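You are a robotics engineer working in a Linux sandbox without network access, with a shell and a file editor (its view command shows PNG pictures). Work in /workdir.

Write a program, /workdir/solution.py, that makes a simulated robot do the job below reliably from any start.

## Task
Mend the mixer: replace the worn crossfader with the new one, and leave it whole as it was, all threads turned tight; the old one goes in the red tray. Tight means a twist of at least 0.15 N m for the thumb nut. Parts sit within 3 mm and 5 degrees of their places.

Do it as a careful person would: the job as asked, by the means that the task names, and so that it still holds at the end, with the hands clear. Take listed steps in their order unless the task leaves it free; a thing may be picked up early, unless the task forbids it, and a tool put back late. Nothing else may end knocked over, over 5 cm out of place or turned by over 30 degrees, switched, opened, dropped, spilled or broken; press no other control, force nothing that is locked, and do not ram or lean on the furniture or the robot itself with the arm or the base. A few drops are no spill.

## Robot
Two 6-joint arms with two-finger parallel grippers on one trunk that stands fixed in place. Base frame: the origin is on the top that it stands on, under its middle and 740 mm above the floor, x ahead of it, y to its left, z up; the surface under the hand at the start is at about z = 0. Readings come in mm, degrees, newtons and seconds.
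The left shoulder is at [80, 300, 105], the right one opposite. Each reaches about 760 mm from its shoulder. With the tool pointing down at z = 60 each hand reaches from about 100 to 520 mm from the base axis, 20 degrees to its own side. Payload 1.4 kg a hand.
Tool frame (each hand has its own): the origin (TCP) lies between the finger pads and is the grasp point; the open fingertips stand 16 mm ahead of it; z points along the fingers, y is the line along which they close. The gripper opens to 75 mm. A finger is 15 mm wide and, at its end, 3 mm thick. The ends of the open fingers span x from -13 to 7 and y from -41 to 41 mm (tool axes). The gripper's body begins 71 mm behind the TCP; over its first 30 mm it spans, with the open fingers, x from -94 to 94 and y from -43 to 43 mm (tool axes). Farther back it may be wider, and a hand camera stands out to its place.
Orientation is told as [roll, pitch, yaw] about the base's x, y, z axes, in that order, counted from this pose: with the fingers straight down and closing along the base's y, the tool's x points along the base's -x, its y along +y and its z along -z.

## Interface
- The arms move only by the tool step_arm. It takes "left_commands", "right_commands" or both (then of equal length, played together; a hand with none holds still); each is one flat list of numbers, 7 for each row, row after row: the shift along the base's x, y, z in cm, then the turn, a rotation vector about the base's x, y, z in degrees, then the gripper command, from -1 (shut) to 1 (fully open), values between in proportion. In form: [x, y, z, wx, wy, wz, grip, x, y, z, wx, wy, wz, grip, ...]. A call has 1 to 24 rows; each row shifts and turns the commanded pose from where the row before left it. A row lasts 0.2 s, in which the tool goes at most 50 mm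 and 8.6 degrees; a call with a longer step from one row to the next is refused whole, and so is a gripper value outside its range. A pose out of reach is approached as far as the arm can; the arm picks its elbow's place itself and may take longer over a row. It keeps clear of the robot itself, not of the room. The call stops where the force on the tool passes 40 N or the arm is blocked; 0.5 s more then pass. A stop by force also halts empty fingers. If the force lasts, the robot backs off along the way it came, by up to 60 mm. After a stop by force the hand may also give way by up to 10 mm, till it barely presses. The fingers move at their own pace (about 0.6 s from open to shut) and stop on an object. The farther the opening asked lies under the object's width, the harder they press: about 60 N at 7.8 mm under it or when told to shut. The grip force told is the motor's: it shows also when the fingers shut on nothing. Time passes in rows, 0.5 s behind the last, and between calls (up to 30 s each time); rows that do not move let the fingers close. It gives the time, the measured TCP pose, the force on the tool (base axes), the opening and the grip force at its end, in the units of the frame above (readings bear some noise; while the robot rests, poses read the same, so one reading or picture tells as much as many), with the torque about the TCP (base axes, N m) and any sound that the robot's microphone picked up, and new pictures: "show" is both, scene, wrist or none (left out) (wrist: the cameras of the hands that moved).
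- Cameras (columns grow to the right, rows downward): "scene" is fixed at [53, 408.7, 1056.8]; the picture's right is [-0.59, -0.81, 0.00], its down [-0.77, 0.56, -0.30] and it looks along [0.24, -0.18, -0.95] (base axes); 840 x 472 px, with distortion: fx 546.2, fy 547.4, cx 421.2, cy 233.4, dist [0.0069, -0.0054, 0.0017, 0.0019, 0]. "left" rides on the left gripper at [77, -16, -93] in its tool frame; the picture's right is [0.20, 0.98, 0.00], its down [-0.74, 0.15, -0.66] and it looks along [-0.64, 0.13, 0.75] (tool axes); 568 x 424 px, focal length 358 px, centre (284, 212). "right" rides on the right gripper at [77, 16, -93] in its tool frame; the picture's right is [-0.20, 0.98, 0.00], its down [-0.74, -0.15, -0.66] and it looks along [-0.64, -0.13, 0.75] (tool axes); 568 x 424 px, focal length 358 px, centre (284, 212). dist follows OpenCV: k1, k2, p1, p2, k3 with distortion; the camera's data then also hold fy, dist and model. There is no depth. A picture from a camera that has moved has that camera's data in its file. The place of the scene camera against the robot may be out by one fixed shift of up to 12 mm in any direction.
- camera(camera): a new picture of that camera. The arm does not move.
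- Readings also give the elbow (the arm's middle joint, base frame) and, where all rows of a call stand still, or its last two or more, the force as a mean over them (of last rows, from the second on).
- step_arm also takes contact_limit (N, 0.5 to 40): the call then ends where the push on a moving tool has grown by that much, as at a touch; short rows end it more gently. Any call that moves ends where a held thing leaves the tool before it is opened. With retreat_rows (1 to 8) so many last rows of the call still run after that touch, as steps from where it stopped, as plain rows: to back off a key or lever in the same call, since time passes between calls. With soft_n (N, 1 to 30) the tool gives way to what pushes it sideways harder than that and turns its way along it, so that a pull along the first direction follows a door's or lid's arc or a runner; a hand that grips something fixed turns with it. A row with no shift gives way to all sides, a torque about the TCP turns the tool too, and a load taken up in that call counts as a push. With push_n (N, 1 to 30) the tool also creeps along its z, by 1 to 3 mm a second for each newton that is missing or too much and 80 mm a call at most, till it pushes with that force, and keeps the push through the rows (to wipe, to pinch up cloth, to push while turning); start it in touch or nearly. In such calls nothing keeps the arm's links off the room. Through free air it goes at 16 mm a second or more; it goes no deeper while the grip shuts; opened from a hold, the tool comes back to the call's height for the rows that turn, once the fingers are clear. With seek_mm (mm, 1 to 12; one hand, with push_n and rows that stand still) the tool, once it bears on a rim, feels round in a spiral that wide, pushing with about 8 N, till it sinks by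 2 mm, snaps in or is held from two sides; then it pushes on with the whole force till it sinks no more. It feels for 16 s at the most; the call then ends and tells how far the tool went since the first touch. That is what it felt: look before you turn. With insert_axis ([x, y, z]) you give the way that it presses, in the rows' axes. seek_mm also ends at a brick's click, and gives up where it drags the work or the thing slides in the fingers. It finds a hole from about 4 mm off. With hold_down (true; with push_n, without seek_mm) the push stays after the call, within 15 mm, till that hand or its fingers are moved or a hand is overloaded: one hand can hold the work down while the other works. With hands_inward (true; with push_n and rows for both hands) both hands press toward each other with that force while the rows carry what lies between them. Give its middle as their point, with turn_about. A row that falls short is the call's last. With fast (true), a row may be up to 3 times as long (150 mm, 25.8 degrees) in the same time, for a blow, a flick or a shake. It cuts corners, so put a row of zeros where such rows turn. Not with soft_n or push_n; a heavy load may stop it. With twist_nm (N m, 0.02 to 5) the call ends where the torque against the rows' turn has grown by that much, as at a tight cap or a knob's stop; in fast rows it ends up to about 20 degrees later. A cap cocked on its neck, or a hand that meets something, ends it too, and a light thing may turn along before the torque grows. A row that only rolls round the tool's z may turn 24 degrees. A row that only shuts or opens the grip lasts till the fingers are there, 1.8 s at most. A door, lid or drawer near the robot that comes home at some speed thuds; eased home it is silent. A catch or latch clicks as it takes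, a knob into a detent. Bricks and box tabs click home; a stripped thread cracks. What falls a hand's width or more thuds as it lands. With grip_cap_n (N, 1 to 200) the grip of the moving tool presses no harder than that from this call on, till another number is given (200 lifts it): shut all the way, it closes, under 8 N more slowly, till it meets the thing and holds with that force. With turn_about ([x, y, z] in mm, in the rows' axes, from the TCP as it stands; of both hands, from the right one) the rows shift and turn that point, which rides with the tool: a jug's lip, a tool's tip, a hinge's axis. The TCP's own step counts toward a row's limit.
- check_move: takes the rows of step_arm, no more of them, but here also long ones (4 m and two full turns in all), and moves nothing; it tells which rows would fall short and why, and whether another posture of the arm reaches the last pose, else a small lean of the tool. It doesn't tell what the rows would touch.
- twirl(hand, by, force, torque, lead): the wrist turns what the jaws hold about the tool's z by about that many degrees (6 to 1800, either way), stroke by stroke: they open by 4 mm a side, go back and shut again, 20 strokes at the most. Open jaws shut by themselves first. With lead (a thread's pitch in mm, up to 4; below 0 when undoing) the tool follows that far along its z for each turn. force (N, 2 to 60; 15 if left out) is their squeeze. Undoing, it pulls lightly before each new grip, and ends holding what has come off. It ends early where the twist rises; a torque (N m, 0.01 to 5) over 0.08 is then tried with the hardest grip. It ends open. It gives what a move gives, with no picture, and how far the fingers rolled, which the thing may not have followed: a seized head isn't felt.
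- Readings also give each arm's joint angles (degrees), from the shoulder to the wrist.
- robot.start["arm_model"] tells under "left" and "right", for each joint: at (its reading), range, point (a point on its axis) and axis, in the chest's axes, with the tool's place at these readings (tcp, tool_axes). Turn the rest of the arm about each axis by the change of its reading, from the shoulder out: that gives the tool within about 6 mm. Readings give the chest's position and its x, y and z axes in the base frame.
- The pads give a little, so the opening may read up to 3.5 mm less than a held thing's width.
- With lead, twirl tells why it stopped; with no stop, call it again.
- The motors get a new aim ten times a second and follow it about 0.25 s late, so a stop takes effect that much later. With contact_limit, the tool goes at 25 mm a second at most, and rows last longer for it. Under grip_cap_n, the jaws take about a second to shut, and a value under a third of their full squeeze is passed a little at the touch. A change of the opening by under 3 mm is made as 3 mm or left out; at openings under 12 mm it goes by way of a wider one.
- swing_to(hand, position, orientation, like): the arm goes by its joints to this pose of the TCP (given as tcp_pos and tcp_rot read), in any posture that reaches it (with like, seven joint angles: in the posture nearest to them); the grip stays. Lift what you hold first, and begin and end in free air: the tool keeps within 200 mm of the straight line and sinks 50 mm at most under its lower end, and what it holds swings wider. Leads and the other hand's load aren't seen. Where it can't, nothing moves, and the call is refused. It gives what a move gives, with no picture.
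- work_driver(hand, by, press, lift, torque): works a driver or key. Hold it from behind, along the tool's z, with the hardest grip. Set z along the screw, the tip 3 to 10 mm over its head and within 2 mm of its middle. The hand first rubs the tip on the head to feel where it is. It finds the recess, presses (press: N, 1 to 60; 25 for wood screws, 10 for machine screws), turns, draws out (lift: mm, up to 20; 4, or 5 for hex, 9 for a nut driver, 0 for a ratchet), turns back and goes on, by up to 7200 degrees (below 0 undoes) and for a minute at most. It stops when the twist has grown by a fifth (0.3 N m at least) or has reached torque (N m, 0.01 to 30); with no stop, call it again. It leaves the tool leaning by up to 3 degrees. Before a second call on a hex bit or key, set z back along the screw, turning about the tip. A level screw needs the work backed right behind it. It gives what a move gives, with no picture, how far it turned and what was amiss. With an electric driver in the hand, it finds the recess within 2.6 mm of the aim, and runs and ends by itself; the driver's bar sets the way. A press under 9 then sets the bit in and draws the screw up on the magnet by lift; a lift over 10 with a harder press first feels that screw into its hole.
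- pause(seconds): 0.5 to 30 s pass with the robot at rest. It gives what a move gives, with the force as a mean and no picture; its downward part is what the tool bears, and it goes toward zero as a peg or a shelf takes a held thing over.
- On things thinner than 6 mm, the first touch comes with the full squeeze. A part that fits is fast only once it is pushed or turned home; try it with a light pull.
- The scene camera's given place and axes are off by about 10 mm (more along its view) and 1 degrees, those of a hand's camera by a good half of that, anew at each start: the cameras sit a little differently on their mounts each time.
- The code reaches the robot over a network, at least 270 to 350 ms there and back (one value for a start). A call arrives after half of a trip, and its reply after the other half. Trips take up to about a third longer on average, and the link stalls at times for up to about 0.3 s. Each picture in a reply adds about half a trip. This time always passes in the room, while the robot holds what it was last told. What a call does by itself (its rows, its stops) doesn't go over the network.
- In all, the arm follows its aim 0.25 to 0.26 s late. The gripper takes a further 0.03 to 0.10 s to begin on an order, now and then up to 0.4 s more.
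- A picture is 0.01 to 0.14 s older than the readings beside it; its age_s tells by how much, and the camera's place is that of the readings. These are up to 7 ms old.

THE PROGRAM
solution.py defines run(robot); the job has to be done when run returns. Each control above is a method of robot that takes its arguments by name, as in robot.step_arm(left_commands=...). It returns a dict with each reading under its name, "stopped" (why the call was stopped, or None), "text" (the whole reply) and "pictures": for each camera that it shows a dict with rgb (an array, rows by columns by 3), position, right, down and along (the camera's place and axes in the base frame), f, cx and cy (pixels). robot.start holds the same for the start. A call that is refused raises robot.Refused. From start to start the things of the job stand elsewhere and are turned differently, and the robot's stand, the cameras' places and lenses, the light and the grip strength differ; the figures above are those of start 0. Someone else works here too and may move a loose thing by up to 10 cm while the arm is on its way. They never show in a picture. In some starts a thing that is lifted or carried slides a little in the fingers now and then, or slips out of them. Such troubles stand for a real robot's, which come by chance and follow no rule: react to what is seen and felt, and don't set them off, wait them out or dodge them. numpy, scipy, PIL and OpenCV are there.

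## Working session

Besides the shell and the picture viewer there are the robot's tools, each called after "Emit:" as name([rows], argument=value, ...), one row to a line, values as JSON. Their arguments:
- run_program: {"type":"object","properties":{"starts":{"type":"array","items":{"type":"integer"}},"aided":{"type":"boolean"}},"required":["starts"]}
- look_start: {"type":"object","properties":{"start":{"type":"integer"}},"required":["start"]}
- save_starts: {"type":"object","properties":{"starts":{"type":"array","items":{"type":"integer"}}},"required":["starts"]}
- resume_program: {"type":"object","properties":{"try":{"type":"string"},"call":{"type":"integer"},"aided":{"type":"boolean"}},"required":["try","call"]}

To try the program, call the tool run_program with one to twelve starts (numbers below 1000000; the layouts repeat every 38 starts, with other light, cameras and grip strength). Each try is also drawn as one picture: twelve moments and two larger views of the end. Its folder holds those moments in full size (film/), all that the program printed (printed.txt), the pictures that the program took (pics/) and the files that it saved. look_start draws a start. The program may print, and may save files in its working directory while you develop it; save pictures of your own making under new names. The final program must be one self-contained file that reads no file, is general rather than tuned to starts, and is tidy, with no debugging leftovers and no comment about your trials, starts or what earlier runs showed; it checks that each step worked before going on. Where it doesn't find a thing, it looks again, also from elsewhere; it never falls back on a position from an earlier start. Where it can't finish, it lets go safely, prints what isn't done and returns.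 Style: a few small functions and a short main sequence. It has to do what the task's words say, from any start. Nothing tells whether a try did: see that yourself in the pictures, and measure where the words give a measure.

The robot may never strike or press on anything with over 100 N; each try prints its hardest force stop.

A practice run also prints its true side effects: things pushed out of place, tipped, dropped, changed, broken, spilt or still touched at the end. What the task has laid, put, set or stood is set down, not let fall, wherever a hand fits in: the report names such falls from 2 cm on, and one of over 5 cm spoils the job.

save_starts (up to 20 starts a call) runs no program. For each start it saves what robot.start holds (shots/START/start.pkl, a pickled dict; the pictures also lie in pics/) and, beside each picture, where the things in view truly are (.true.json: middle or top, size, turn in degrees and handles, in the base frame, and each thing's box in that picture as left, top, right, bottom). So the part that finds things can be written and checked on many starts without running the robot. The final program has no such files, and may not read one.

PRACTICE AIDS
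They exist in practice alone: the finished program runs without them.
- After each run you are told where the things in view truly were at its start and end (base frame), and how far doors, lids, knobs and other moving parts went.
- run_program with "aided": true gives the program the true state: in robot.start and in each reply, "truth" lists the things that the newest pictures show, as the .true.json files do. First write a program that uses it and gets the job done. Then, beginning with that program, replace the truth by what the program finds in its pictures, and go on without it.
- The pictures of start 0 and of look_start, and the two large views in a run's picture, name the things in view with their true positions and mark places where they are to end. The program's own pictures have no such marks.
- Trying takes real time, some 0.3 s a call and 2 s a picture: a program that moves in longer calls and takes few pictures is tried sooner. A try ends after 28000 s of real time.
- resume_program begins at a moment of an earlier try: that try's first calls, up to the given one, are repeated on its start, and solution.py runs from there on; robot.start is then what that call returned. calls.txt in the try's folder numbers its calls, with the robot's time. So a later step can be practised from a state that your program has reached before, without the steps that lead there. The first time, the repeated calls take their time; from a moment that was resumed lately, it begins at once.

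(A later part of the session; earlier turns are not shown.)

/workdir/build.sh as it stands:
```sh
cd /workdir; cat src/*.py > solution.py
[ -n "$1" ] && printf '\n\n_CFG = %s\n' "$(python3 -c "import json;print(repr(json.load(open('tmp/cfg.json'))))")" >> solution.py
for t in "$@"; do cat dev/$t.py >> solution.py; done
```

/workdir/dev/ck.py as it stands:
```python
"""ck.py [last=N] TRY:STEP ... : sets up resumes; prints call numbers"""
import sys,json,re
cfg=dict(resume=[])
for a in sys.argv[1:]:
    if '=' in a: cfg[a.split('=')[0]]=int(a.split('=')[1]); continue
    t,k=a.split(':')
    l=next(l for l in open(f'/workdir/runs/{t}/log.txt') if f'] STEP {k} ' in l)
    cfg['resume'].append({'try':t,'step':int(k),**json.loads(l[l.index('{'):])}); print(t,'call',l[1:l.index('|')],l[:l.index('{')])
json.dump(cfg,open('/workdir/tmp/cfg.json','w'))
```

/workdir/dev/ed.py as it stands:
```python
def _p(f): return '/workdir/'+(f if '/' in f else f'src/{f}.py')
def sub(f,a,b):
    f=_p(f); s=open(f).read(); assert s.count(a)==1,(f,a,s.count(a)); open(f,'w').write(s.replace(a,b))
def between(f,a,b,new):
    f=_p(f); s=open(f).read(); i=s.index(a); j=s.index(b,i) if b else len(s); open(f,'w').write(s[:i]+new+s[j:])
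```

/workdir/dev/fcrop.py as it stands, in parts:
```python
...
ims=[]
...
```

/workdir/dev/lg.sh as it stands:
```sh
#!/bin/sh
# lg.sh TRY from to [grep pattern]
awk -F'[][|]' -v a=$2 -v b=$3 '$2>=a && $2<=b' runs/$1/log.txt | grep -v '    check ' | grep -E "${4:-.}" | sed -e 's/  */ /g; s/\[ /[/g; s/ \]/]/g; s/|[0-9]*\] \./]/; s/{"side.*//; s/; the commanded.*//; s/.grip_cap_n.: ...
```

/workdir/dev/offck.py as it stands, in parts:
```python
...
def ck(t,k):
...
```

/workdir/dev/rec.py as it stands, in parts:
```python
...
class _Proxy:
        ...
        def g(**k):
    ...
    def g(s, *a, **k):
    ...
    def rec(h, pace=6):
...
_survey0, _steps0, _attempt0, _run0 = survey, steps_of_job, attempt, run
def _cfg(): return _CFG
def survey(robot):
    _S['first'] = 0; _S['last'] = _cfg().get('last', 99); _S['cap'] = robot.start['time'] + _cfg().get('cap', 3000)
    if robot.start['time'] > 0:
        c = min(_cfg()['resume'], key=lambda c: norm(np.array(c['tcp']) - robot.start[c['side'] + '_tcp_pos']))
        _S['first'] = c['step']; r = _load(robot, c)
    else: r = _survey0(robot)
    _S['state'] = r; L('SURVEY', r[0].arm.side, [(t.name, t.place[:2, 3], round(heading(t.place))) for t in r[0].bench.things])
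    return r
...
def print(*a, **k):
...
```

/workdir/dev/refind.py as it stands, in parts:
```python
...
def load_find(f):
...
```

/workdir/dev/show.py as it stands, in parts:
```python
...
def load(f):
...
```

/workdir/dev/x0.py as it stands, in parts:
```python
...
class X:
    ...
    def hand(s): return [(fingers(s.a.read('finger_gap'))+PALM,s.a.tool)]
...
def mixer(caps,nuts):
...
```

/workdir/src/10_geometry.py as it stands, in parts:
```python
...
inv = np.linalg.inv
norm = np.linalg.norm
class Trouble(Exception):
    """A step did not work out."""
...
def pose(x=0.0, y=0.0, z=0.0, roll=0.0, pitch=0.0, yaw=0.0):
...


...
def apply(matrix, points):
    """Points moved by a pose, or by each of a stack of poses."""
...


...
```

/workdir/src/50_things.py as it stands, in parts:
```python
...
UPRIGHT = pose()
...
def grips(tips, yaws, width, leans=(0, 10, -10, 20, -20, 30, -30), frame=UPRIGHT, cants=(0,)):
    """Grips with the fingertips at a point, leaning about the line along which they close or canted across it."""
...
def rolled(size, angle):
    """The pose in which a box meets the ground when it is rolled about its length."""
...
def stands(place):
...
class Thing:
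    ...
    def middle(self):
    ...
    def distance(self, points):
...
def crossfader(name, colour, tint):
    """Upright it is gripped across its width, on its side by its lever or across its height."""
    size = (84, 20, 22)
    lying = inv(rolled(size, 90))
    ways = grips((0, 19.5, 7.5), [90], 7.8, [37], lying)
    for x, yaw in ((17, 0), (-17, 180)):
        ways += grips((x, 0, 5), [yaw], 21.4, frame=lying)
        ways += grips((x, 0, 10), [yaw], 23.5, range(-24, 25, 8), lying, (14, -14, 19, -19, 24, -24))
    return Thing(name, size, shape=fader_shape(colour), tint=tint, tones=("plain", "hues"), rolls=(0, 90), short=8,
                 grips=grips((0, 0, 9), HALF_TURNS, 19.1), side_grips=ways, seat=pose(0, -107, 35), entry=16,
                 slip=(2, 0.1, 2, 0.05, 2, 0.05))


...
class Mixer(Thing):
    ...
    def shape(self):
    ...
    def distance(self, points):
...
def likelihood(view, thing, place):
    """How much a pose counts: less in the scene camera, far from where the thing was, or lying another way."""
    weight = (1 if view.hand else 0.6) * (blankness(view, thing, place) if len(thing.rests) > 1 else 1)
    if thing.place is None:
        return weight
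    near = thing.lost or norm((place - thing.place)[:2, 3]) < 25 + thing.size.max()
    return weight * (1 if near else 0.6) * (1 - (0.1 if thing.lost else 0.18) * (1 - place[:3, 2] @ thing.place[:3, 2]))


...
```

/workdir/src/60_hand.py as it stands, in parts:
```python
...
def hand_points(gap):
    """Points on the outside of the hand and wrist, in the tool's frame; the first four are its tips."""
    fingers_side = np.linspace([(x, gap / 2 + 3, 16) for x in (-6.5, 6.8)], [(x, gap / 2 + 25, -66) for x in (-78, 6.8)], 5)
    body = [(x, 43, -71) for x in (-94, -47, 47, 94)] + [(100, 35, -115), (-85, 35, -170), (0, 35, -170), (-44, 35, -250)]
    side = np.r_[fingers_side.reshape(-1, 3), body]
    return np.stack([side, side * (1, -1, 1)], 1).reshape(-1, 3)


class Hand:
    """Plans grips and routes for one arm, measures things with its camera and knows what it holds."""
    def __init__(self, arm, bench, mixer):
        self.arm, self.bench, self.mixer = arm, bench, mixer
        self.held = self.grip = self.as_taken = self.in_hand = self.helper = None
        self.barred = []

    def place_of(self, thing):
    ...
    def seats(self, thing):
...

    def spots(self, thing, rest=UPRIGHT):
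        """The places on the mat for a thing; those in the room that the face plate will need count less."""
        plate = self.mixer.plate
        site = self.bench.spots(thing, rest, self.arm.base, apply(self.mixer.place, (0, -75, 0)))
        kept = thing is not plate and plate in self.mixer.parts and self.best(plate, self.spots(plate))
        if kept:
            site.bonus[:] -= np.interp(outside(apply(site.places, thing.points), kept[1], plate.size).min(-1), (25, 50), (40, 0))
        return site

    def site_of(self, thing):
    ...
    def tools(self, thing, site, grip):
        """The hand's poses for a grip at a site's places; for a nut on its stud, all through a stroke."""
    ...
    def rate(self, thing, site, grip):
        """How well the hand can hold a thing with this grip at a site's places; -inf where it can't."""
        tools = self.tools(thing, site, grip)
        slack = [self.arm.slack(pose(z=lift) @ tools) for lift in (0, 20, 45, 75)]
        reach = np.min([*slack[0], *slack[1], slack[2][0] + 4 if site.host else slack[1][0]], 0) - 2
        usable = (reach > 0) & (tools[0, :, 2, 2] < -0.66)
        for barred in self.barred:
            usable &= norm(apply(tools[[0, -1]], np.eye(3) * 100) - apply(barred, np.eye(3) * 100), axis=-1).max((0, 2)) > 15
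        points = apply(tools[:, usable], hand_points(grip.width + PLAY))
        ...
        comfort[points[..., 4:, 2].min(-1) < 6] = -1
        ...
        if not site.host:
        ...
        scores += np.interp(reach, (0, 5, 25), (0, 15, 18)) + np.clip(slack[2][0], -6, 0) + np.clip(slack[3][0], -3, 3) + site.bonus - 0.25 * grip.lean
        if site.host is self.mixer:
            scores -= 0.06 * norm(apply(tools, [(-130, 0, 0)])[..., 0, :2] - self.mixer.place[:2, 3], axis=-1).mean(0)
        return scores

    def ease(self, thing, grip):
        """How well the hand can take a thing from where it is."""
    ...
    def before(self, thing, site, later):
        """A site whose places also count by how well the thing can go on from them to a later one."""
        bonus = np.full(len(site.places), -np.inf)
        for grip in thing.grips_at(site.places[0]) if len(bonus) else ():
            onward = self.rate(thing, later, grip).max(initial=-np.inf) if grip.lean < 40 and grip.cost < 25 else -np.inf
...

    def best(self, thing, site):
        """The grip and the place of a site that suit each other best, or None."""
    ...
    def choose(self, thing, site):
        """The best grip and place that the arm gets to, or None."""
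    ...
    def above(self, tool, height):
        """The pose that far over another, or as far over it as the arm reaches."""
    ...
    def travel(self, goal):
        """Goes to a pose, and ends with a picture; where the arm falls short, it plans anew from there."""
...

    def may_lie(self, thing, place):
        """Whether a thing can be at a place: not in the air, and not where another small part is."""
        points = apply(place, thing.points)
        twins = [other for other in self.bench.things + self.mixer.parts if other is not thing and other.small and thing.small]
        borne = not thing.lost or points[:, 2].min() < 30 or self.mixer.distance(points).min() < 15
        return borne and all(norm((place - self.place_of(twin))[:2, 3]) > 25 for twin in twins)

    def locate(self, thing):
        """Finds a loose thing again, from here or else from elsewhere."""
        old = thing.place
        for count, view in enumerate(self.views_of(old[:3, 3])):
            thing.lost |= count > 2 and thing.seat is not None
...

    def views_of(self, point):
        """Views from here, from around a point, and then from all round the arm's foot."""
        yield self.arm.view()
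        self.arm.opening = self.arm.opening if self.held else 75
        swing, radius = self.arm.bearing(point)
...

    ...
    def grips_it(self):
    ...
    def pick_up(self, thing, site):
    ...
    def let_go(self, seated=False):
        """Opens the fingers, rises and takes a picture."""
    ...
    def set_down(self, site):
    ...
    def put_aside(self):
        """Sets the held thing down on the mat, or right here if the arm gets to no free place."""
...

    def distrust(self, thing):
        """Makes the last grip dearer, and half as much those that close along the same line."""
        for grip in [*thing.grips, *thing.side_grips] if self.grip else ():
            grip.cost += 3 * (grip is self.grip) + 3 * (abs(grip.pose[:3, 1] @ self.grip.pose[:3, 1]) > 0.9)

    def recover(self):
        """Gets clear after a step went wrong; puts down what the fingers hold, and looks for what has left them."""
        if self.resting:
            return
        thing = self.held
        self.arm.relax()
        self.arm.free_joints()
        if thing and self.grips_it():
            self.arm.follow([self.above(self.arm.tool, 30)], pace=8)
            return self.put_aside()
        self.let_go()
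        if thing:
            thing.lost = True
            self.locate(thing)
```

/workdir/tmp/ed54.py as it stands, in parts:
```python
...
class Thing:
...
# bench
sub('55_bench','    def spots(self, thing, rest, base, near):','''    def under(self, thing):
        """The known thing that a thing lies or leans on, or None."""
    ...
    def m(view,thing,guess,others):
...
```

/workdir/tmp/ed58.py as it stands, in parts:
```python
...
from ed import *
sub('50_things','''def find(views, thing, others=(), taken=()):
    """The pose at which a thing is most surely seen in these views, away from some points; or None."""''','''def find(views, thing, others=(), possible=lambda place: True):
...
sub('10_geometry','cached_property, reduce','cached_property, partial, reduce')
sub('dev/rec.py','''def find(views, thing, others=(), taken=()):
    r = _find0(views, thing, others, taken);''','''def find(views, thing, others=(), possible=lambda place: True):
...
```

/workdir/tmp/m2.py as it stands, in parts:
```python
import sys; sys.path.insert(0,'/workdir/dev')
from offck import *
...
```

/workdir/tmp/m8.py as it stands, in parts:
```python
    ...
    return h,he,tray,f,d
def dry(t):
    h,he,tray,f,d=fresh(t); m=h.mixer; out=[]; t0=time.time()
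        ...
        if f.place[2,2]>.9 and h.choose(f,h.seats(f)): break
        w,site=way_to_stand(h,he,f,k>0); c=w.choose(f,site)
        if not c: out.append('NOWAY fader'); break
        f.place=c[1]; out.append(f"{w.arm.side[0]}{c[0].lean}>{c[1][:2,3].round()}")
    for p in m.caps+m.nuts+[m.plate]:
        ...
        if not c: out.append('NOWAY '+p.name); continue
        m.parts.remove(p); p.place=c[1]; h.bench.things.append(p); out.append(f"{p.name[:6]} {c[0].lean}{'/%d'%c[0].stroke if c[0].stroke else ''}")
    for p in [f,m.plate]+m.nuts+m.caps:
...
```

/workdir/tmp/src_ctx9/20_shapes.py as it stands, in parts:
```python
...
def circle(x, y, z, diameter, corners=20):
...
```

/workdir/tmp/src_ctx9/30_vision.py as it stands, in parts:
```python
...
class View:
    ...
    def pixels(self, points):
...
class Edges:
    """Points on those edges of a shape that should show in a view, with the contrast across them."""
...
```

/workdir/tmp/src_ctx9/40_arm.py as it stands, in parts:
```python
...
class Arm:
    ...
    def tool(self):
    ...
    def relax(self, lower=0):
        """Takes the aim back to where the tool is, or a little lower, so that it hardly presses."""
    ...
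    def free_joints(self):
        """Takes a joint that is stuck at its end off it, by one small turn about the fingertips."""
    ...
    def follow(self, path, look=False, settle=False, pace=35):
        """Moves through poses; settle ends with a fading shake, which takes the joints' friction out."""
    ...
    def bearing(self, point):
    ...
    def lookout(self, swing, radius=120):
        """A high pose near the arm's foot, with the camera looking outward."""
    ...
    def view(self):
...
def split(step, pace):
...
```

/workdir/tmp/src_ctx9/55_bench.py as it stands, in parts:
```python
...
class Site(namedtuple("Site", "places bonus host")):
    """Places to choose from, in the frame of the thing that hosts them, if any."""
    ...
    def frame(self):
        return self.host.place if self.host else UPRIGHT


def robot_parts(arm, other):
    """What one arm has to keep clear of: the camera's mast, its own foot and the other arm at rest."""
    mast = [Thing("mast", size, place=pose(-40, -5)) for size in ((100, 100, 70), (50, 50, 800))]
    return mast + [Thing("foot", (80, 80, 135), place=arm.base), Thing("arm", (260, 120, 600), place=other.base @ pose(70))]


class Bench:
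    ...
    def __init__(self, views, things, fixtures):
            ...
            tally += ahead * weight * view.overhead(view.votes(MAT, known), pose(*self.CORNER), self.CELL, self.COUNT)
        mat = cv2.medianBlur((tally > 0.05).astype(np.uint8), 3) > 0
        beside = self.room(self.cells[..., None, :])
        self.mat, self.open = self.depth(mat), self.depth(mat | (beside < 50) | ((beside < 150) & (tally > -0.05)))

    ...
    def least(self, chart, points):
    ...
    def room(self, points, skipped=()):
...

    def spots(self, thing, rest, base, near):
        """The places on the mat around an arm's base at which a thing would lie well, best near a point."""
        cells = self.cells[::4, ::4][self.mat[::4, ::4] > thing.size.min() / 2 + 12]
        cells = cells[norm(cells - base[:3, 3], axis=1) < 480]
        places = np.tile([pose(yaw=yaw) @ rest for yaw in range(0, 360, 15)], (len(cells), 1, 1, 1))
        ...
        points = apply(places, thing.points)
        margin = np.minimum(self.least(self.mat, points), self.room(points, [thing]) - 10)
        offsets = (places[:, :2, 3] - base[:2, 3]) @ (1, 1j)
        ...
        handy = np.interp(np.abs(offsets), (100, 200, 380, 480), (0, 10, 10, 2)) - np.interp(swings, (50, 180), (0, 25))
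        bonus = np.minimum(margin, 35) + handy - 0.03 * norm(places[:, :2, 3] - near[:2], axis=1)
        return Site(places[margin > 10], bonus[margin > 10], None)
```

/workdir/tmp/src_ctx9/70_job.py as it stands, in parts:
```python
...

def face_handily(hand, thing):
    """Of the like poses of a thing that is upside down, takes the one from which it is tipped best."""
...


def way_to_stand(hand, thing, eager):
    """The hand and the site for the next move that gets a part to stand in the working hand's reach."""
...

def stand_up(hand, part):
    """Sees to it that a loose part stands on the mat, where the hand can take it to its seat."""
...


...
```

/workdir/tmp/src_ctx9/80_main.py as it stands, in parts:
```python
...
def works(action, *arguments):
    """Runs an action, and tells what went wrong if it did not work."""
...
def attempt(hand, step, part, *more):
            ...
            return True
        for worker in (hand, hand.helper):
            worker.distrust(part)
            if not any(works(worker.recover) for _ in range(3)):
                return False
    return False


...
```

View /workdir/tmp/o.png

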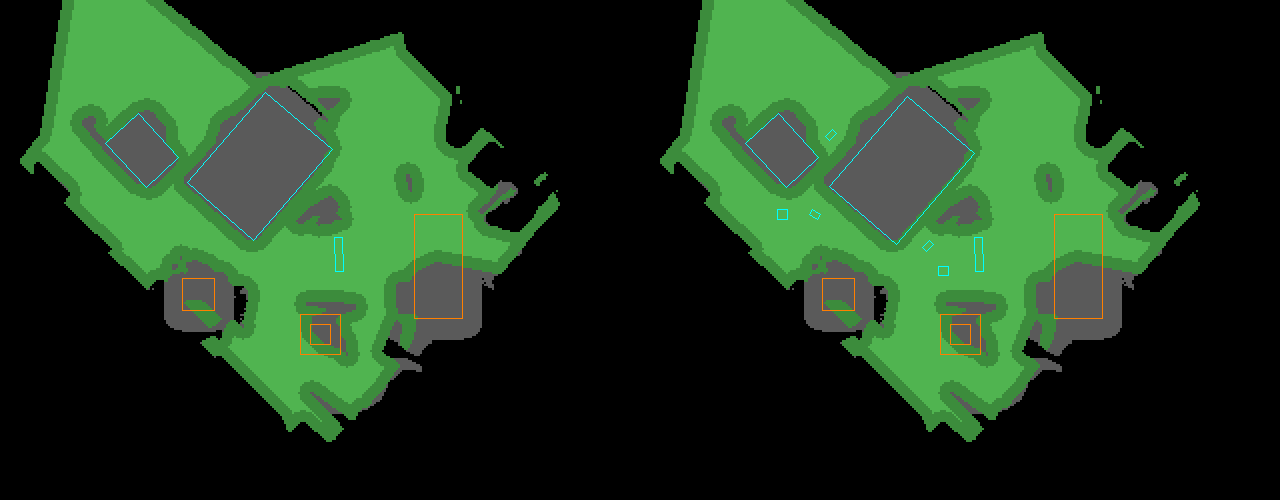

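```bash
cd /workdir && cat > tmp/ed59.py <<'EOF'
import sys; sys.path.insert(0,'/workdir/dev')
from ed import *
# lever grip: less lean
sub('50_things','[90], 7.8, [37], lying)','[90], 7.8, [30], lying)')
sub('50_things','rolls=(0, 90), short=8,','rolls=(0, 90), short=16,')
# prior on the way of lying only for small parts
sub('50_things','''    return weight * (1 if near else 0.6) * (1 - (0.1 if thing.lost else 0.18) * (1 - place[:3, 2] @ thing.place[:3, 2]))''',
'''    habit = 0.02 if not thing.small else 0.1 if thing.lost else 0.18
    return weight * (1 if near else 0.6) * (1 - habit * (1 - place[:3, 2] @ thing.place[:3, 2]))''')
# denser body
sub('60_hand','''    body = [(x, 43, -71) for x in (-94, -47, 47, 94)] + [(100, 35, -115), (-85, 35, -170), (0, 35, -170), (-44, 35, -250)]
    side = np.r_[fingers_side.reshape(-1, 3), body]''','''    body = [(side * x, y, -71) for side in (-1, 1) for x, y in ((94, 14), (94, 43), (63, 43), (32, 43))]
    wrist = [(100, 35, -115), (-85, 35, -170), (0, 35, -170), (-44, 35, -250)]
    side = np.r_[fingers_side.reshape(-1, 3), body, wrist]''')
# mat
sub('55_bench','''        mat = cv2.medianBlur((tally > 0.05).astype(np.uint8), 3) > 0
''','''        under_part = np.min([thing.distance(self.cells) for thing in things if thing.seat is not None], 0) < 45
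        mat = (cv2.medianBlur((tally > 0.05).astype(np.uint8), 3) > 0) | under_part
''')
sub('55_bench','''    def spots(self, thing, rest, base, near):''','''    def spots(self, thing, rest, base, near, skipped):''')
sub('55_bench','''axis=1) < 480]''','''axis=1) < 480 + thing.size.max() / 3]''')
sub('55_bench','self.room(points, [thing]) - 10)','self.room(points, [thing, skipped]) - 10)')
sub('55_bench','''        bonus = np.minimum(margin, 35) + handy - 0.03 * norm(places[:, :2, 3] - near[:2], axis=1)
        return Site(places[margin > 10], bonus[margin > 10], None)''','''        bonus = np.interp(margin, (0, 10, 35), (-30, 10, 35)) + handy - 0.03 * norm(places[:, :2, 3] - near[:2], axis=1)
        return Site(places[margin > 0], bonus[margin > 0], None)''')
sub('60_hand','''    def spots(self, thing, rest=UPRIGHT):''','''    def spots(self, thing, rest=UPRIGHT, skipped=None):''')
sub('60_hand','''(0, -75, 0)))
        kept = thing is not plate and plate in self.mixer.parts and self.best(plate, self.spots(plate))''','''(0, -75, 0)), skipped)
        kept = thing is not plate and plate in self.mixer.parts and self.best(plate, self.spots(plate, skipped=thing))''')
# places of trouble
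sub('60_hand','''        self.barred = []
''','''        self.barred, self.shunned = [], []
''')
sub('60_hand','''        if site.host is self.mixer:
            scores -= 0.06''','''        scores -= 8 * sum(norm(tools[0, :, :2, 3] - point, axis=-1) < 70 for point in self.shunned)
        if site.host is self.mixer:
            scores -= 0.06''')
between('60_hand','    def distrust(self, thing):',None,'''    def distrust(self, thing):
        """Makes the last grip dearer, and those that close along the same line, and the place of the hand."""
        self.shunned.append(self.arm.tool[:2, 3])
        for grip in [*thing.grips, *thing.side_grips] if self.grip else ():
            grip.cost += 3 * (grip is self.grip) + 3 * (abs(grip.pose[:3, 1] @ self.grip.pose[:3, 1]) > 0.9)

    def recover(self, thing):
        """Gets clear after a step went wrong; puts down what the fingers hold, or else looks for it from elsewhere."""
        self.arm.relax()
        self.arm.free_joints()
        if self.held and self.grips_it():
            self.arm.follow([self.above(self.arm.tool, 30)], pace=8)
            return self.put_aside()
        thing.lost |= thing is self.held
        self.let_go()
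        if thing in self.bench.things:
            self.locate(thing, from_here=False)
''')
sub('60_hand','''    def locate(self, thing):''','''    def locate(self, thing, from_here=True):''')
sub('60_hand','''enumerate(self.views_of(old[:3, 3])):''','''enumerate(self.views_of(old[:3, 3], from_here)):''')
sub('60_hand','''    def views_of(self, point):
        """Views from here, from around a point, and then from all round the arm's foot."""
        yield self.arm.view()
''','''    def views_of(self, point, from_here):
        """Views from here, from around a point, and then from all round the arm's foot."""
        if from_here:
            yield self.arm.view()
''')
between('60_hand','    def may_lie(self, thing, place):','    def locate(','''    def may_lie(self, thing, place):
        """Whether a thing can be at a place: on the mat or the mixer, and not where another small part is."""
        points = apply(place, thing.points)
        stayed = not thing.lost and norm((place - thing.place)[:2, 3]) < 25 + thing.size.max()
        on_mat = points[:, 2].min() < 30 and self.bench.least(self.bench.mat, points[:, None]).max() > 0
        on_things = any(other.distance(points).min() < 20 for other in self.bench.things if other is not thing)
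        twins = [other for other in self.bench.things + self.mixer.parts if other is not thing and other.small and thing.small]
        return (stayed or on_mat or on_things) and all(norm((place - self.place_of(twin))[:2, 3]) > 25 for twin in twins)

''')
sub('80_main','''        for worker in (hand, hand.helper):
            worker.distrust(part)
            if not any(works(worker.recover) for _ in range(3)):
                return False
''','''        worker = hand if hand.helper.resting else hand.helper
        worker.distrust(part)
        if not any(works(worker.recover, part) for _ in range(3)):
            return False
''')
sub('tmp/m8.py','way_to_stand(h,he,f,k>0)','way_to_stand(h,f,k>0)')
sub('tmp/m8.py',"f.place=c[1]; out","f.place=c[1]; f.place=f.levelled; out")
sub('tmp/m8.py',"""out.append(f"{p.name[:6]} {c[0].lean}{'/%d'%c[0].stroke if c[0].stroke else ''}")""","""out.append(f"{p.name[:6]} {c[0].lean}{'/%d'%c[0].stroke if c[0].stroke else ''}" + (f" margin {h.bench.room(apply(p.place,p.points),[p]):.0f}/{h.bench.least(h.bench.mat,apply(p.place,p.points)):.0f}" if p is m.plate else ''))""")
EOF
python3 tmp/ed59.py && sh build.sh && cat tmp/m2.py | head -12; ls runs | grep -E "^03[038]_|^029_|^028_" | tr '\n' ' '; cat dev/off.py | head -20
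```

```text
import sys; sys.path.insert(0,'/workdir/dev')
from offck import *
def lviews(f):
    d=pickle.load(open(f,'rb')); vs=[]
    for v in d['views']:
        rgb=cv2.imdecode(v['rgb'],1); w=View(dict(rgb=rgb,f=v['lens'][0],fy=v['lens'][1],cx=v['centre'][0]+.5,cy=v['centre'][1]+.5),v['camera'],[(Shape(*o),p) for o,p in v['hand']]); vs.append(w)
    return d,vs
def survey_of(t):
    fs=sorted(glob.glob(f'/workdir/runs/{t}/finds/*new-crossfader.pkl')); return lviews(fs[0])
if __name__=='__main__':
    d,vs=survey_of(sys.argv[1]); pt=np.array([float(x) for x in sys.argv[2:4]]+[0]); ims=[]
    for v in vs:
028_start0 028_start1 028_start12 028_start24 028_start31 028_start37 029_start1 029_start12 029_start24 029_start31 029_start37 029_start8 030_start19 030_start21 030_start22 030_start25 030_start31 030_start32 030_start8 033_start10 033_start11 033_start14 033_start15 033_start16 033_start21 033_start25 033_start3 033_start4 033_start5 033_start7 033_start9 038_start55 038_start56 038_start58 038_start61 038_start64 038_start65 038_start66 038_start67 038_start68 038_start71 038_start72 038_start73 import pickle, glob, os, sys, time
import numpy as np, cv2
G={}
for f in sorted(glob.glob('/workdir/src/*.py')): exec(compile(open(f).read(),f,'exec'),G)
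globals().update({k:v for k,v in G.items() if not k.startswith('__')})
np.set_printoptions(suppress=True,linewidth=200,precision=2)
STARTS=[0,1,8,12,19,21,22,24,25,31,32,37]
class Fake:
    Refused=KeyError
    def __init__(s,start): s.start=start
    def check_move(s,**k): return dict(text='')
def survey_log(s): return pickle.load(open(f'/workdir/runs/018_start{s}/log.pkl','rb'))
def truths(log):
    th={}
    for r in log: th.update({t['name']:t for t in r['truth']})
    return th
def survey_views(s):
    log=survey_log(s); views=[View(log[0]['pictures']['scene'])]; arms={}
    for side in ('left','right'):
        a=arms[side]=Arm(Fake(log[0]),side); vs=[]
```

```bash
cd /workdir && time timeout 570 python3 tmp/m8.py $(ls runs | grep -E "^038_") 2>&1 | cut -c1-200 | tail -20
```

```text
  File "/workdir/src/40_arm.py", line 90, in run
    if not self.play(steps, look, **options):
           ~~~~~~~~~^^^^^^^^^^^^^^^^^^^^^^^^
  File "/workdir/src/40_arm.py", line 79, in play
    self.reply = self.robot.step_arm(**self.commands(part), show=show, **options)
                 ^^^^^^^^^^^^^^^^^^^
AttributeError: 'Fake' object has no attribute 'step_arm'
"""

The above exception was the direct cause of the following exception:

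Traceback (most recent call last):
  File "/workdir/tmp/m8.py", line 29, in <module>
    ims=Pool(2).map(dry,sys.argv[1:]); ims+=[ims[0]*0]*(-len(ims)%4); cv2.imwrite('/workdir/tmp/o.png',np.vstack([np.hstack(ims[i:i+4]) for i in range(0,len(ims),4)]))
AttributeError: 'Fake' object has no attribute 'step_arm'
real	1m3.296s
user	1m57.255s
sys	0m5.552s
```

```bash
cd /workdir && sed -i 's/^def dry(t):/Hand.rest=lambda s:None\ndef dry(t):/' tmp/m8.py && time timeout 570 python3 -u tmp/m8.py $(ls runs | grep -E "^038_") 2>&1 | cut -c1-200 | tail -20
```

```text
038_start58 59 l30>[298 303] left c 10 right  10 red ca 0 left n 0/135 right  0/135 face p 10 margin 36/35
038_start55 81 l30>[178 -17] left c 0 right  0 red ca 0 left n 0/135 right  10/135 face p 0 margin 49/45
038_start61 54 l30>[142 102] left c 20 right  10 red ca 10 left n 10/135 right  0/135 face p 20 margin 54/44
038_start56 77 l30>[258 397] left c 0 right  0 red ca 10 left n 0/135 right  0/135 face p 0 margin 47/51
038_start66 72 l30>[500 457] left c 20 right  10 red ca 10 left n 10/135 right  0/135 face p 0 margin 51/47
038_start64 126 l20>[566 250] l30>[558 237] left c 0 right  10 red ca 0 left n 0/135 right  10/135 face p 0 margin 38/27
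038_start65 88 l0>[334 530] l30>[362 497] left c 0 right  0 red ca 0 left n 0/135 right  10/135 face p 0 margin 46/43
038_start67 105 l0>[230 -15] l30>[159   3] left c 0 right  10 red ca 0 left n 0/135 right  10/135 face p 0 margin 64/37
038_start72 74 l30>[178  23] left c 0 right  0 red ca 0 left n 0/135 right  10/135 face p 0 margin 56/54
038_start68 136 l0>[192 392] l30>[239 303] left c 0 right  0 red ca 0 left n 0/135 right  0/135 face p 0 margin 26/18
038_start73 110 l10>[448 452] l30>[382 517] left c 0 right  0 red ca 0 left n 0/135 right  10/135 face p 0 margin 46/46
038_start71 92 l10>[188  48] l30>[158  23] left c 10 right  0 red ca 0 left n 0/135 right  10/135 face p 0 margin 47/43
real	9m29.267s
user	17m25.757s
sys	0m42.256s
```

```bash
cd /workdir && grep -a "PRINT" runs/037_start5/log.txt | cut -c1-150 | uniq -f1 | head -30; cat > tmp/t2.py <<'EOF'
import sys; sys.path.insert(0,'/workdir/dev')
from offck import *
Hand.rest=lambda s:None
def go(a):
    t,k,roll,yaw=a; h,he,tray,f=ck(t,6); m=h.mixer; p=(m.nuts+m.caps)[k]; t0=time.time()
    p.place=pose(*p.middle[:2],yaw=yaw)@rolled(p.size,roll); out=[]
    for move in range(6):
        if stands(p.place) and h.choose(p,h.seats(p)): out.append('OK'); break
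        w,site=way_to_stand(h,p,move>0); c=w.choose(p,site)
        if not c: out.append('NOWAY'); break
        e=w.ease(p,c[0]); p.place=c[1]; r=np.degrees(np.arccos(p.place[2,2])); p.place=p.levelled; out.append(f"{w.arm.side[0]}{c[0].lean}({e:.0f})>{r:.0f}@{c[1][:2,3].round()}")
    print(t,p.name,roll,yaw,round(time.time()-t0),' '.join(out),flush=True)
if __name__=='__main__':
    from multiprocessing import Pool
    Pool(2).map(go,[('033_start5',0,90,0),('033_start5',0,180,0),('033_start5',2,90,100),('033_start5',2,180,200),('033_start9',1,90,250),('033_start9',4,180,45),('033_start9',3,90,320),('033_start9',1,46,150)],1)
EOF
timeout 570 python3 tmp/t2.py
```

```text
[273|0] PRINT Trouble: there is no way to move the left nut.
[285|1015] PRINT left nut tipped 72 False up 1.00 ([226.0, 33.0, 8.0], -170.0)
[285|1015] PRINT Trouble: there is no way to move the left nut.
[297|1071] PRINT left nut tipped 162 False up 1.00 ([226.0, 33.0, 8.0], -170.0)
[300|1080] PRINT left nut found True [668. 144.  91.] up 1.00 ([425.0, 11.0, 8.0], 162.0)
[300|1080] PRINT Trouble: there is no way to move the left nut.
[312|1221] PRINT left nut stood False up 1.00 ([425.0, 11.0, 8.0], 162.0)
[312|1221] PRINT Trouble: there is no way to move the left cap.
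[324|1308] PRINT left cap tipped 72 False up 1.00 ([262.0, 431.0, 9.0], -60.0)
[324|1308] PRINT Trouble: there is no way to move the left cap.
[336|1340] PRINT left cap tipped 162 False up 1.00 ([262.0, 431.0, 9.0], -60.0)
[339|1349] PRINT left cap found True [262. 451.  -0.] up 1.00 ([262.0, 431.0, 9.0], -60.0)
[341|1349] PRINT left cap stood True up 1.00 ([262.0, 431.0, 9.0], -60.0)
[341|1349] PRINT Trouble: there is no way to move the right nut.
[353|1400] PRINT right nut tipped 58 False up 1.00 ([425.0, 11.0, 8.0], 162.0)
[356|1409] PRINT right nut found True [232.  28.   9.] up 1.00 ([226.0, 33.0, 8.0], -170.0)
[358|1409] PRINT right nut stood True up 1.00 ([226.0, 33.0, 8.0], -170.0)
[358|1409] PRINT Trouble: there is no way to move the red cap.
[370|1495] PRINT red cap tipped 72 False up 1.00 ([343.0, -31.0, 9.0], -60.0)
[378|1536] PRINT red cap found True [371. -73.   4.] up 1.00 ([343.0, -31.0, 9.0], -60.0)
[380|1536] PRINT red cap stood True up 1.00 ([343.0, -31.0, 9.0], -60.0)
033_start5 left nut 180 0 52 r36(10)>108@[ 202. -127.] l36(16)>18@[102.  21.] OK
033_start5 left nut 90 0 60 l0(36)>90@[ 188. -140.] l36(30)>18@[102.  21.] OK
033_start5 left cap 180 200 14 NOWAY
033_start5 left cap 90 100 36 l0(43)>90@[ 209. -118.] l36(23)>18@[202. 402.] OK
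033_start9 red cap 180 45 12 NOWAY
033_start9 right cap 90 320 17 l36(28)>18@[361. 598.] OK
033_start9 right nut 90 250 59 l18(20)>90@[344. 353.] l36(37)>18@[182. 418.] OK
033_start9 right nut 46 150 31 r0(21)>18@[ 301. -122.] OK
```

```bash
cd /workdir && cat > tmp/ed60.py <<'EOF'
import sys; sys.path.insert(0,'/workdir/dev')
from ed import *
between('70_job','def face_handily(hand, thing):','def stand_up(','''def face_handily(hand, thing, tipped):
    """Of the like poses of a thing that is upside down, takes the one from which it is tipped best."""
    site, turns = hand.site_of(thing), np.array([pose(yaw=turn) for turn in thing.turns])
    site = site._replace(places=site.places @ turns)
    ways = [grip for grip in thing.side_grips if (tipped @ grip.pose)[2, 2] < -0.66]
    thing.place = thing.place @ turns[np.max([hand.rate(thing, site, grip) for grip in ways], 0).argmax()]


def ways_to_stand(hand, thing):
    """Pairs of a hand and a site: to roll a part one face on toward upright, or else to lay it handier for that."""
    goal = hand.spots(thing, rolled(thing.size, 0 if stands(thing.place) else thing.short))
    goal, rest = goal if thing.small else hand.before(thing, goal, hand.seats(thing)), rolled(thing.size, 90)
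    if thing.place[2, 2] < -0.9:
        lying, tipped = hand.before(thing, hand.spots(thing, rest), goal), rolled(thing.size, 90 + thing.short)
        goal, rest = lying._replace(places=lying.places @ inv(rest) @ tipped), rolled(thing.size, 180)
        face_handily(hand, thing, tipped)
    yield hand, goal
    handy = hand.before(thing, hand.spots(thing, rest), goal)
    yield from ((hand, handy), (hand.helper, goal), (hand.helper, handy))
    yield hand.helper, hand.helper.spots(thing, thing.rest)


def way_to_stand(hand, thing, eager):
    """The first way that gives an easy grip; an eager hand takes any grip."""
    best, enough = (-np.inf, None), -np.inf if eager else 12
    for rank, (worker, site) in enumerate(ways_to_stand(hand, thing)):
        if worker.best(thing, site):
            worker.helper.rest()
            choice = worker.choose(thing, site)
            score = min(worker.ease(thing, choice[0]), 15) - 3 * rank if choice else -np.inf
            best = max(best, (score, (worker, site)), key=lambda way: way[0])
        if best[0] > enough - 3 * rank:
            break
    if best[1] is None:
        raise Trouble(f"there is no way to move the {thing.name}")
    return best[1]


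''')
# fewer places in `before`
sub('60_hand','''        bonus = np.full(len(site.places), -np.inf)
        for grip in thing.grips_at''','''        site, later = site.thinned(3000), later.thinned(1500)
        bonus = np.full(len(site.places), -np.inf)
        for grip in thing.grips_at''')
sub('55_bench','''        return self.host.place if self.host else UPRIGHT
''','''        return self.host.place if self.host else UPRIGHT

    def thinned(self, most):
        if len(self.places) <= most:
            return self
        kept = np.random.default_rng(0).permutation(len(self.places))[:most]
        return Site(self.places[kept], self.bonus[kept], self.host)
''')
sub('tmp/t2.py',"        w,site=way_to_stand(h,p,move>0); c=w.choose(p,site)\n","        try: w,site=way_to_stand(h,p,move>0); c=w.choose(p,site)\n        except Trouble: c=None\n")
sub('tmp/m8.py',"        w,site=way_to_stand(h,f,k>0); c=w.choose(f,site)\n","        try: w,site=way_to_stand(h,f,k>0); c=w.choose(f,site)\n        except Trouble: c=None\n")
EOF
python3 tmp/ed60.py && timeout 570 python3 tmp/t2.py
```

```text
033_start5 left nut 90 0 22 l0(36)>90@[226.  14.] l36(33)>18@[102.  21.] OK
033_start5 left nut 180 0 28 l36(34)>108@[67. 98.] l36(5)>18@[102.  21.] OK
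033_start5 left cap 90 100 23 l0(43)>90@[424. 392.] l36(37)>18@[202. 402.] OK
033_start5 left cap 180 200 38 l0(14)>180@[240. 420.] l36(12)>108@[376. 487.] l36(36)>18@[ 159. -117.] OK
033_start9 right nut 90 250 28 l18(20)>90@[344. 353.] l36(37)>18@[182. 418.] OK
033_start9 right cap 90 320 7 l36(28)>18@[361. 598.] OK
033_start9 red cap 180 45 32 r0(26)>180@[  60. -120.] l36(18)>108@[47. 96.] l36(-2)>18@[182. 402.] OK
033_start9 right nut 46 150 18 r0(21)>18@[ 301. -122.] OK
```

```bash
cd /workdir && cat > dev/tip.py <<'EOF'

def attempt(h, step, *a):
    arm = h.arm; m = h.mixer; _S['k'] = 20
    def tr(part):
        c = [t for t in _S['now'] if 'centre' in t and t['name'].split()[-1] == part.name.split()[-1]]
        return min(((t['centre'], t['yaw']) for t in c), key=lambda t: norm(np.array(t[0][:2]) - part.middle[:2]), default=None)
    for k, roll in _cfg()['tips'][_S['which']]:
        part = (m.nuts + m.caps)[k]
        old = part.grips
        def tip(h, part, roll, onward=None):
            if stands(part.place):
                part.grips = grips((0, 0, 5), (90, 270), 23.4, (36, -36))
                site, turns = h.site_of(part), np.array([pose(yaw=turn) for turn in part.turns]); site = site._replace(places=site.places @ turns)
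                ways = [g for g in part.grips if (rolled(part.size, 72) @ g.pose)[2, 2] < -0.66]
                part.place = part.place @ turns[np.max([h.rate(part, site, g) for g in ways], 0).argmax()]
                if not h.best(part, h.spots(part, rolled(part.size, 72))):
                    wide = part.grips; s = h.before(part, h.spots(part), h.spots(part, rolled(part.size, 72))); part.grips = old
                    h.pick_up(part, s); h.set_down(s); part.grips = wide
            site = h.spots(part, rolled(part.size, roll))
            if onward:
                side = rolled(part.size, 90); site = h.before(part, h.spots(part, side), h.spots(part, rolled(part.size, onward)))
                site = site._replace(places=site.places @ inv(side) @ rolled(part.size, roll))
            h.pick_up(part, site); h.set_down(site)
        ok = _attempt0(h, tip, part, 72, 162) and _attempt0(h, tip, part, 162) if roll == 180 else _attempt0(h, tip, part, roll)
        part.grips = old
        print(part.name + f' tipped {roll} {ok} up {part.place[2, 2]:.2f} {tr(part)}')
        h.travel(arm.lookout(arm.bearing(part.middle)[0] + 12, 220))
        part.place, part.lost = pose(*arm.tool[:3, 3]), True
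        ok = works(h.locate, part, False)
        print(part.name + f' found {ok} {part.middle.round()} up {part.place[2, 2]:.2f} {tr(part)}')
        ok = _attempt0(h, stand_up, part)
        print(part.name + f' stood {ok} up {part.place[2, 2]:.2f} {tr(part)}')
    raise SystemError
EOF
python3 - <<'EOF'
import sys; sys.path.insert(0,'/workdir/dev')
from ed import *
sub('dev/rec.py',"        _S['first'] = c['step']; r","        _S['which'] = _cfg()['resume'].index(c); _S['first'] = c['step']; r")
EOF
python3 dev/ck.py cap=2400 033_start5:6 033_start16:6 033_start9:6 033_start15:6 && python3 - <<'EOF'
import json
c=json.load(open('/workdir/tmp/cfg.json')); c['tips']=[[[0,180],[2,180],[1,58],[4,72]],[[2,72],[0,72],[4,180]],[[1,72],[3,180],[0,180]],[[0,58],[3,72],[1,180]]]; json.dump(c,open('/workdir/tmp/cfg.json','w'))
EOF
sh build.sh rec tip
```

```text
033_start5 call 273 [273|918] STEP 6 lift_off face plate 
033_start16 call 255 [255|836] STEP 6 lift_off face plate 
033_start9 call 290 [290|949] STEP 6 lift_off face plate 
033_start15 call 269 [269|882] STEP 6 lift_off face plate 
```

Emit:
resume_program(try="033_start5", call=273, aided=true)

```text
start 5: the program ran to its end; ended at 2424 s after 497 calls; force stops 0; side effects: none; picture: runs/039_start5/film.png
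truly, at the start (base frame, mm): scratch mixer middle [310.0, 202.0, 38.0], turned -144.0 degrees; face plate middle [265.0, 263.0, 69.0], turned -144.0 degrees; new crossfader middle [150.0, 78.0, 10.0], turned -45.0 degrees; thumb nut middle [306.0, 351.0, 69.0], turned -144.0 degrees; black fader cap middle [316.0, 254.0, 72.0], turned -144.0 degrees; thumb nut middle [169.0, 251.0, 69.0], turned -144.0 degrees; black fader cap middle [258.0, 212.0, 72.0], turned -144.0 degrees; red fader cap middle [246.0, 289.0, 72.0], turned -144.0 degrees; worn crossfader middle [246.0, 289.0, 54.0], turned -144.0 degrees; scrap tray top [549.0, 308.0, 4.0], turned -140.0 degrees; cable tie tub middle [460.0, -346.0, 56.0], turned -135.0 degrees; jack packet middle [368.0, -424.0, 20.0], turned -128.0 degrees; red tray middle [549.0, 308.0, 13.0], turned -140.0 degrees; contact cleaner tin middle [283.0, -509.0, 70.0], turned -135.0 degrees; leaflet middle [835.0, 298.0, 133.0], turned -125.0 degrees
truly, at the end (base frame, mm): 
[283] Trouble: there is no way to move the left nut.
[380] left nut tipped 180 True up -1.00 ([211.0, -125.0, 11.0], 16.0)
[398] left nut found True [230. 178.   9.] up -0.00 ([425.0, 11.0, 8.0], 162.0)
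[398] Trouble: there is no way to move the left nut.
[457] left nut stood False up -0.00 ([425.0, 11.0, 8.0], 162.0)
[500] Trouble: the left cap is not where it was.
[535] left cap tipped 180 True up -1.00 ([265.0, -68.0, 9.0], -77.0)
[540] left cap found True [106.   2.  14.] up -1.00 ([265.0, -68.0, 9.0], -77.0)
[610] left cap stood True up 1.00 ([265.0, -68.0, 9.0], -77.0)
[642] right nut tipped 58 True up 1.00 ([425.0, 11.0, 8.0], 162.0)
[646] right nut found True [224. 404.   8.] up 1.00 ([425.0, 11.0, 8.0], 162.0)
[648] right nut stood True up 1.00 ([425.0, 11.0, 8.0], 162.0)
[694] Trouble: the fingers do not get around the red cap.
[732] red cap tipped 72 True up 0.00 ([109.0, 28.0, 9.0], 121.0)
[737] red cap found True [285. 579.   8.] up -0.00 ([109.0, 28.0, 9.0], 121.0)
[770] red cap stood True up 1.00 ([265.0, -68.0, 9.0], -77.0)
```

```bash
cd /workdir && W=170 sh dev/lg.sh 039_start5 273 460 'plan|PRINT|find|feel' | sed 's/np.float64//; s/array//' | head -60; cat dev/fcrop.py | head -20
```

```text
[275|0] plan left nut w23.4 lean36 to [67.3 98. 11.4] roll -16->61
[278|946] find left nut 1 (([259.1, -52.6, 14.6]), 150, (-0.0))
[280|946] plan left nut w23.4 lean0 to [87.6 40. 11.4] roll -116->-65
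[283|960] find left nut 1 (([238.7, -43.3, 2.6]), 42, (1.0))
[283|960] PRINT Trouble: there is no way to move the left nut.
[288|980] find left nut 1 (([243.2, -49.1, 2.6]), 147, (1.0))
[290|980] plan left nut w23.4 lean10 to [200. -120. 0.] roll -28->-70
[292|1002] find left nut 1 (([240.3, -46.6, 2.6]), 146, (1.0))
[300|1015] feel_level left nut level 6.1
[305|1025] plan left nut w23.4 lean10 to [200. -120. 0.] roll -28->-70
[316|1046] find left nut 1 (([202.1, -121.4, 8.5]), 179, (1.0))
[318|1046] plan left nut w23.4 lean36 to [67.3 98. 11.4] roll 19->61
[321|1068] find left nut 1 (([203.2, -126.7, 8.5]), 179, (1.0))
[328|1083] feel_level left nut level 13.5
[334|1096] plan left nut w23.4 lean36 to [67.3 98. 11.4] roll 20->61
[346|1123] find left nut 1 (([62.7, 101.7, 19.4]), 75, (-0.0))
[349|1123] plan left nut w23.4 lean36 to [202.5 -140. 18.9] roll -39->-78
[354|1148] find left nut 1 (([73.4, 107.1, 19.4]), 75, (-0.0))
[364|1166] feel_level left nut level -1.3
[370|1180] plan left nut w23.4 lean36 to [202.5 -140. 18.9] roll -38->-78
[380|1201] find left nut 1 (([202.3, -142.6, 26.6]), 89, (-1.0))
[380|1201] PRINT left nut tipped 180 True up -1.00 ([211.0, -125.0, 11.0], 16.0)
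[385|1216] find left nut LOST 1 None
[387|1226] find left nut LOST 1 None
[389|1235] find left nut LOST 1 None
[392|1248] find left nut LOST 1 None
[395|1259] find left nut LOST 1 None
[398|1273] find left nut LOST 1 (([236.4, 182.5, 8.5]), 127, (-0.0))
[398|1273] PRINT left nut found True [230. 178. 9.] up -0.00 ([425.0, 11.0, 8.0], 162.0)
[398|1273] PRINT Trouble: there is no way to move the left nut.
[402|1300] find left nut LOST 1 (([241.1, 178.9, 3.2]), 127, (-0.0))
[402|1300] PRINT Trouble: there is no way to move the left nut.
[406|1329] find left nut LOST 1 None
[408|1342] find left nut LOST 1 (([241.8, 178.8, 4.9]), 131, (-0.0))
[408|1342] PRINT Trouble: there is no way to move the left nut.
[412|1370] find left nut LOST 1 (([235.5, 161.7, 65.4]), 136, (-0.0))
[416|1370] plan left nut w23.4 lean0 to [102.4 20.6 3.7] roll -114->-71
[420|1410] find left nut LOST 1 None
[424|1431] find left nut LOST 1 (([236.8, 182.2, 6.5]), 144, (-0.0))
[424|1431] PRINT Trouble: there is no way to move the left nut.
[428|1445] find left nut LOST 1 (([236.2, 182.7, 6.7]), 142, (-0.0))
[428|1445] PRINT Trouble: there is no way to move the left nut.
[432|1474] find left nut LOST 1 (([233.9, 182.6, 16.]), 121, (0.0))
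[444|1503] plan left nut w23.4 lean36 to [102.4 20.6 3.7] roll -86->-66
[448|1523] find left nut LOST 1 None
[451|1542] find left nut LOST 1 None
[453|1555] find left nut LOST 1 (([236.3, 183.7, 1.]), 144, (-0.0))
[453|1555] PRINT Trouble: there is no way to move the left nut.
[457|1570] find left nut LOST 1 (([238.4, 181.5, 2.7]), 144, (-0.0))
[457|1570] PRINT left nut stood False up -0.00 ([425.0, 11.0, 8.0], 162.0)
[459|1570] plan left cap w23.4 lean36 to [52.6 104.3 6.7] roll 7->-31
"""fcrop.py TRY:call... : crops round the re-found thing -> tmp/o.png"""
import sys; sys.path.insert(0,'/workdir/dev')
from refind import *
ims=[]
for a in sys.argv[1:]:
    t,c=a.split(':'); t=t if '_' in t else '033_start'+t
    d=load_find(glob.glob(f'/workdir/runs/{t}/finds/{int(c):04d}*')[0]); r=explain(d,0); v=d['views'][-1]; th=d['thing']
    p=r if r is not None else d['old']; u=v.pixels(apply(p,(0,0,8))).round().astype(int).clip(0,v.size-1); R=45
    im=np.clip(255*(v.rgb/255)**.5,0,255).astype(np.uint8); big=cv2.resize(im,None,fx=2,fy=2,interpolation=cv2.INTER_CUBIC); ov=big.copy()
    if r is not None:
        for w in v.pixels(apply(r,Edges(v.lifted,th.closeup or th.shape,r,v.hand,30).points)): cv2.circle(ov,tuple((w*2+.5).round().astype(int).tolist()),1,(255,255,0),-1)
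    cut=lambda im:cv2.copyMakeBorder(im,2*R,2*R,2*R,2*R,0)[u[1]*2:u[1]*2+4*R,u[0]*2:u[0]*2+4*R]
    im=np.vstack([cut(big),cut(ov)]); cv2.putText(im,a[-12:]+('' if r is None else f" up{r[2,2]:.1f} {max(d['trials'])[0]:.2f}"),(2,12),0,.4,(255,0,255),1); ims.append(im)
n=min(len(ims),7); ims+=[ims[0]*0]*(-len(ims)%n)
cv2.imwrite('/workdir/tmp/o.png',np.vstack([np.hstack(ims[i:i+n]) for i in range(0,len(ims),n)])[...,::-1])
```

```bash
cd /workdir && python3 dev/fcrop.py 039_start5:278 039_start5:346 039_start5:354 039_start5:380 039_start5:398 039_start5:540 039_start5:737 && cp tmp/o.png tmp/o1.png && cat > dev/fviews.py <<'EOF'
"""fviews.py TRY scale cols calls : the pictures of recorded finds with truth marks -> tmp/o.png"""
import sys; sys.path.insert(0,'/workdir/dev')
from refind import *
t,sc,n=sys.argv[1],float(sys.argv[2]),int(sys.argv[3]); ims=[]
for c in sys.argv[4:]:
    tt,c=c.split(':') if ':' in c else (t,c)
    d=load_find(glob.glob(f'/workdir/runs/{tt}/finds/{int(c):04d}*')[0]); v=d['views'][-1]; th=d['thing']
    im=cv2.resize(np.clip(255*(v.rgb/255)**.6,0,255).astype(np.uint8),None,fx=sc,fy=sc,interpolation=cv2.INTER_AREA)
    if d['result'] is not None:
        r=d['result']
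        for w in v.pixels(apply(r,Edges(v.plain,th.closeup or th.shape,r,v.hand,30).points)): cv2.circle(im,tuple((w*sc).round().astype(int).tolist()),0,(255,255,0),-1)
    cv2.putText(im,c,(2,12),0,.5,(255,0,255),1); ims.append(im)
ims+=[ims[0]*0]*(-len(ims)%n)
cv2.imwrite('/workdir/tmp/o.png',np.vstack([np.hstack(ims[i:i+n]) for i in range(0,len(ims),n)])[...,::-1])
EOF
python3 dev/fviews.py 039_start5 0.74 3 385 387 389 392 395 398 && python3 -c "
import cv2,numpy as np
a,b=cv2.imread('tmp/o1.png'),cv2.imread('tmp/o.png'); w=max(a.shape[1],b.shape[1]); p=lambda i:cv2.copyMakeBorder(i,0,0,0,w-i.shape[1],0); cv2.imwrite('tmp/o.png',np.vstack([p(a),p(b)]))"
```

```text
(no output)
```

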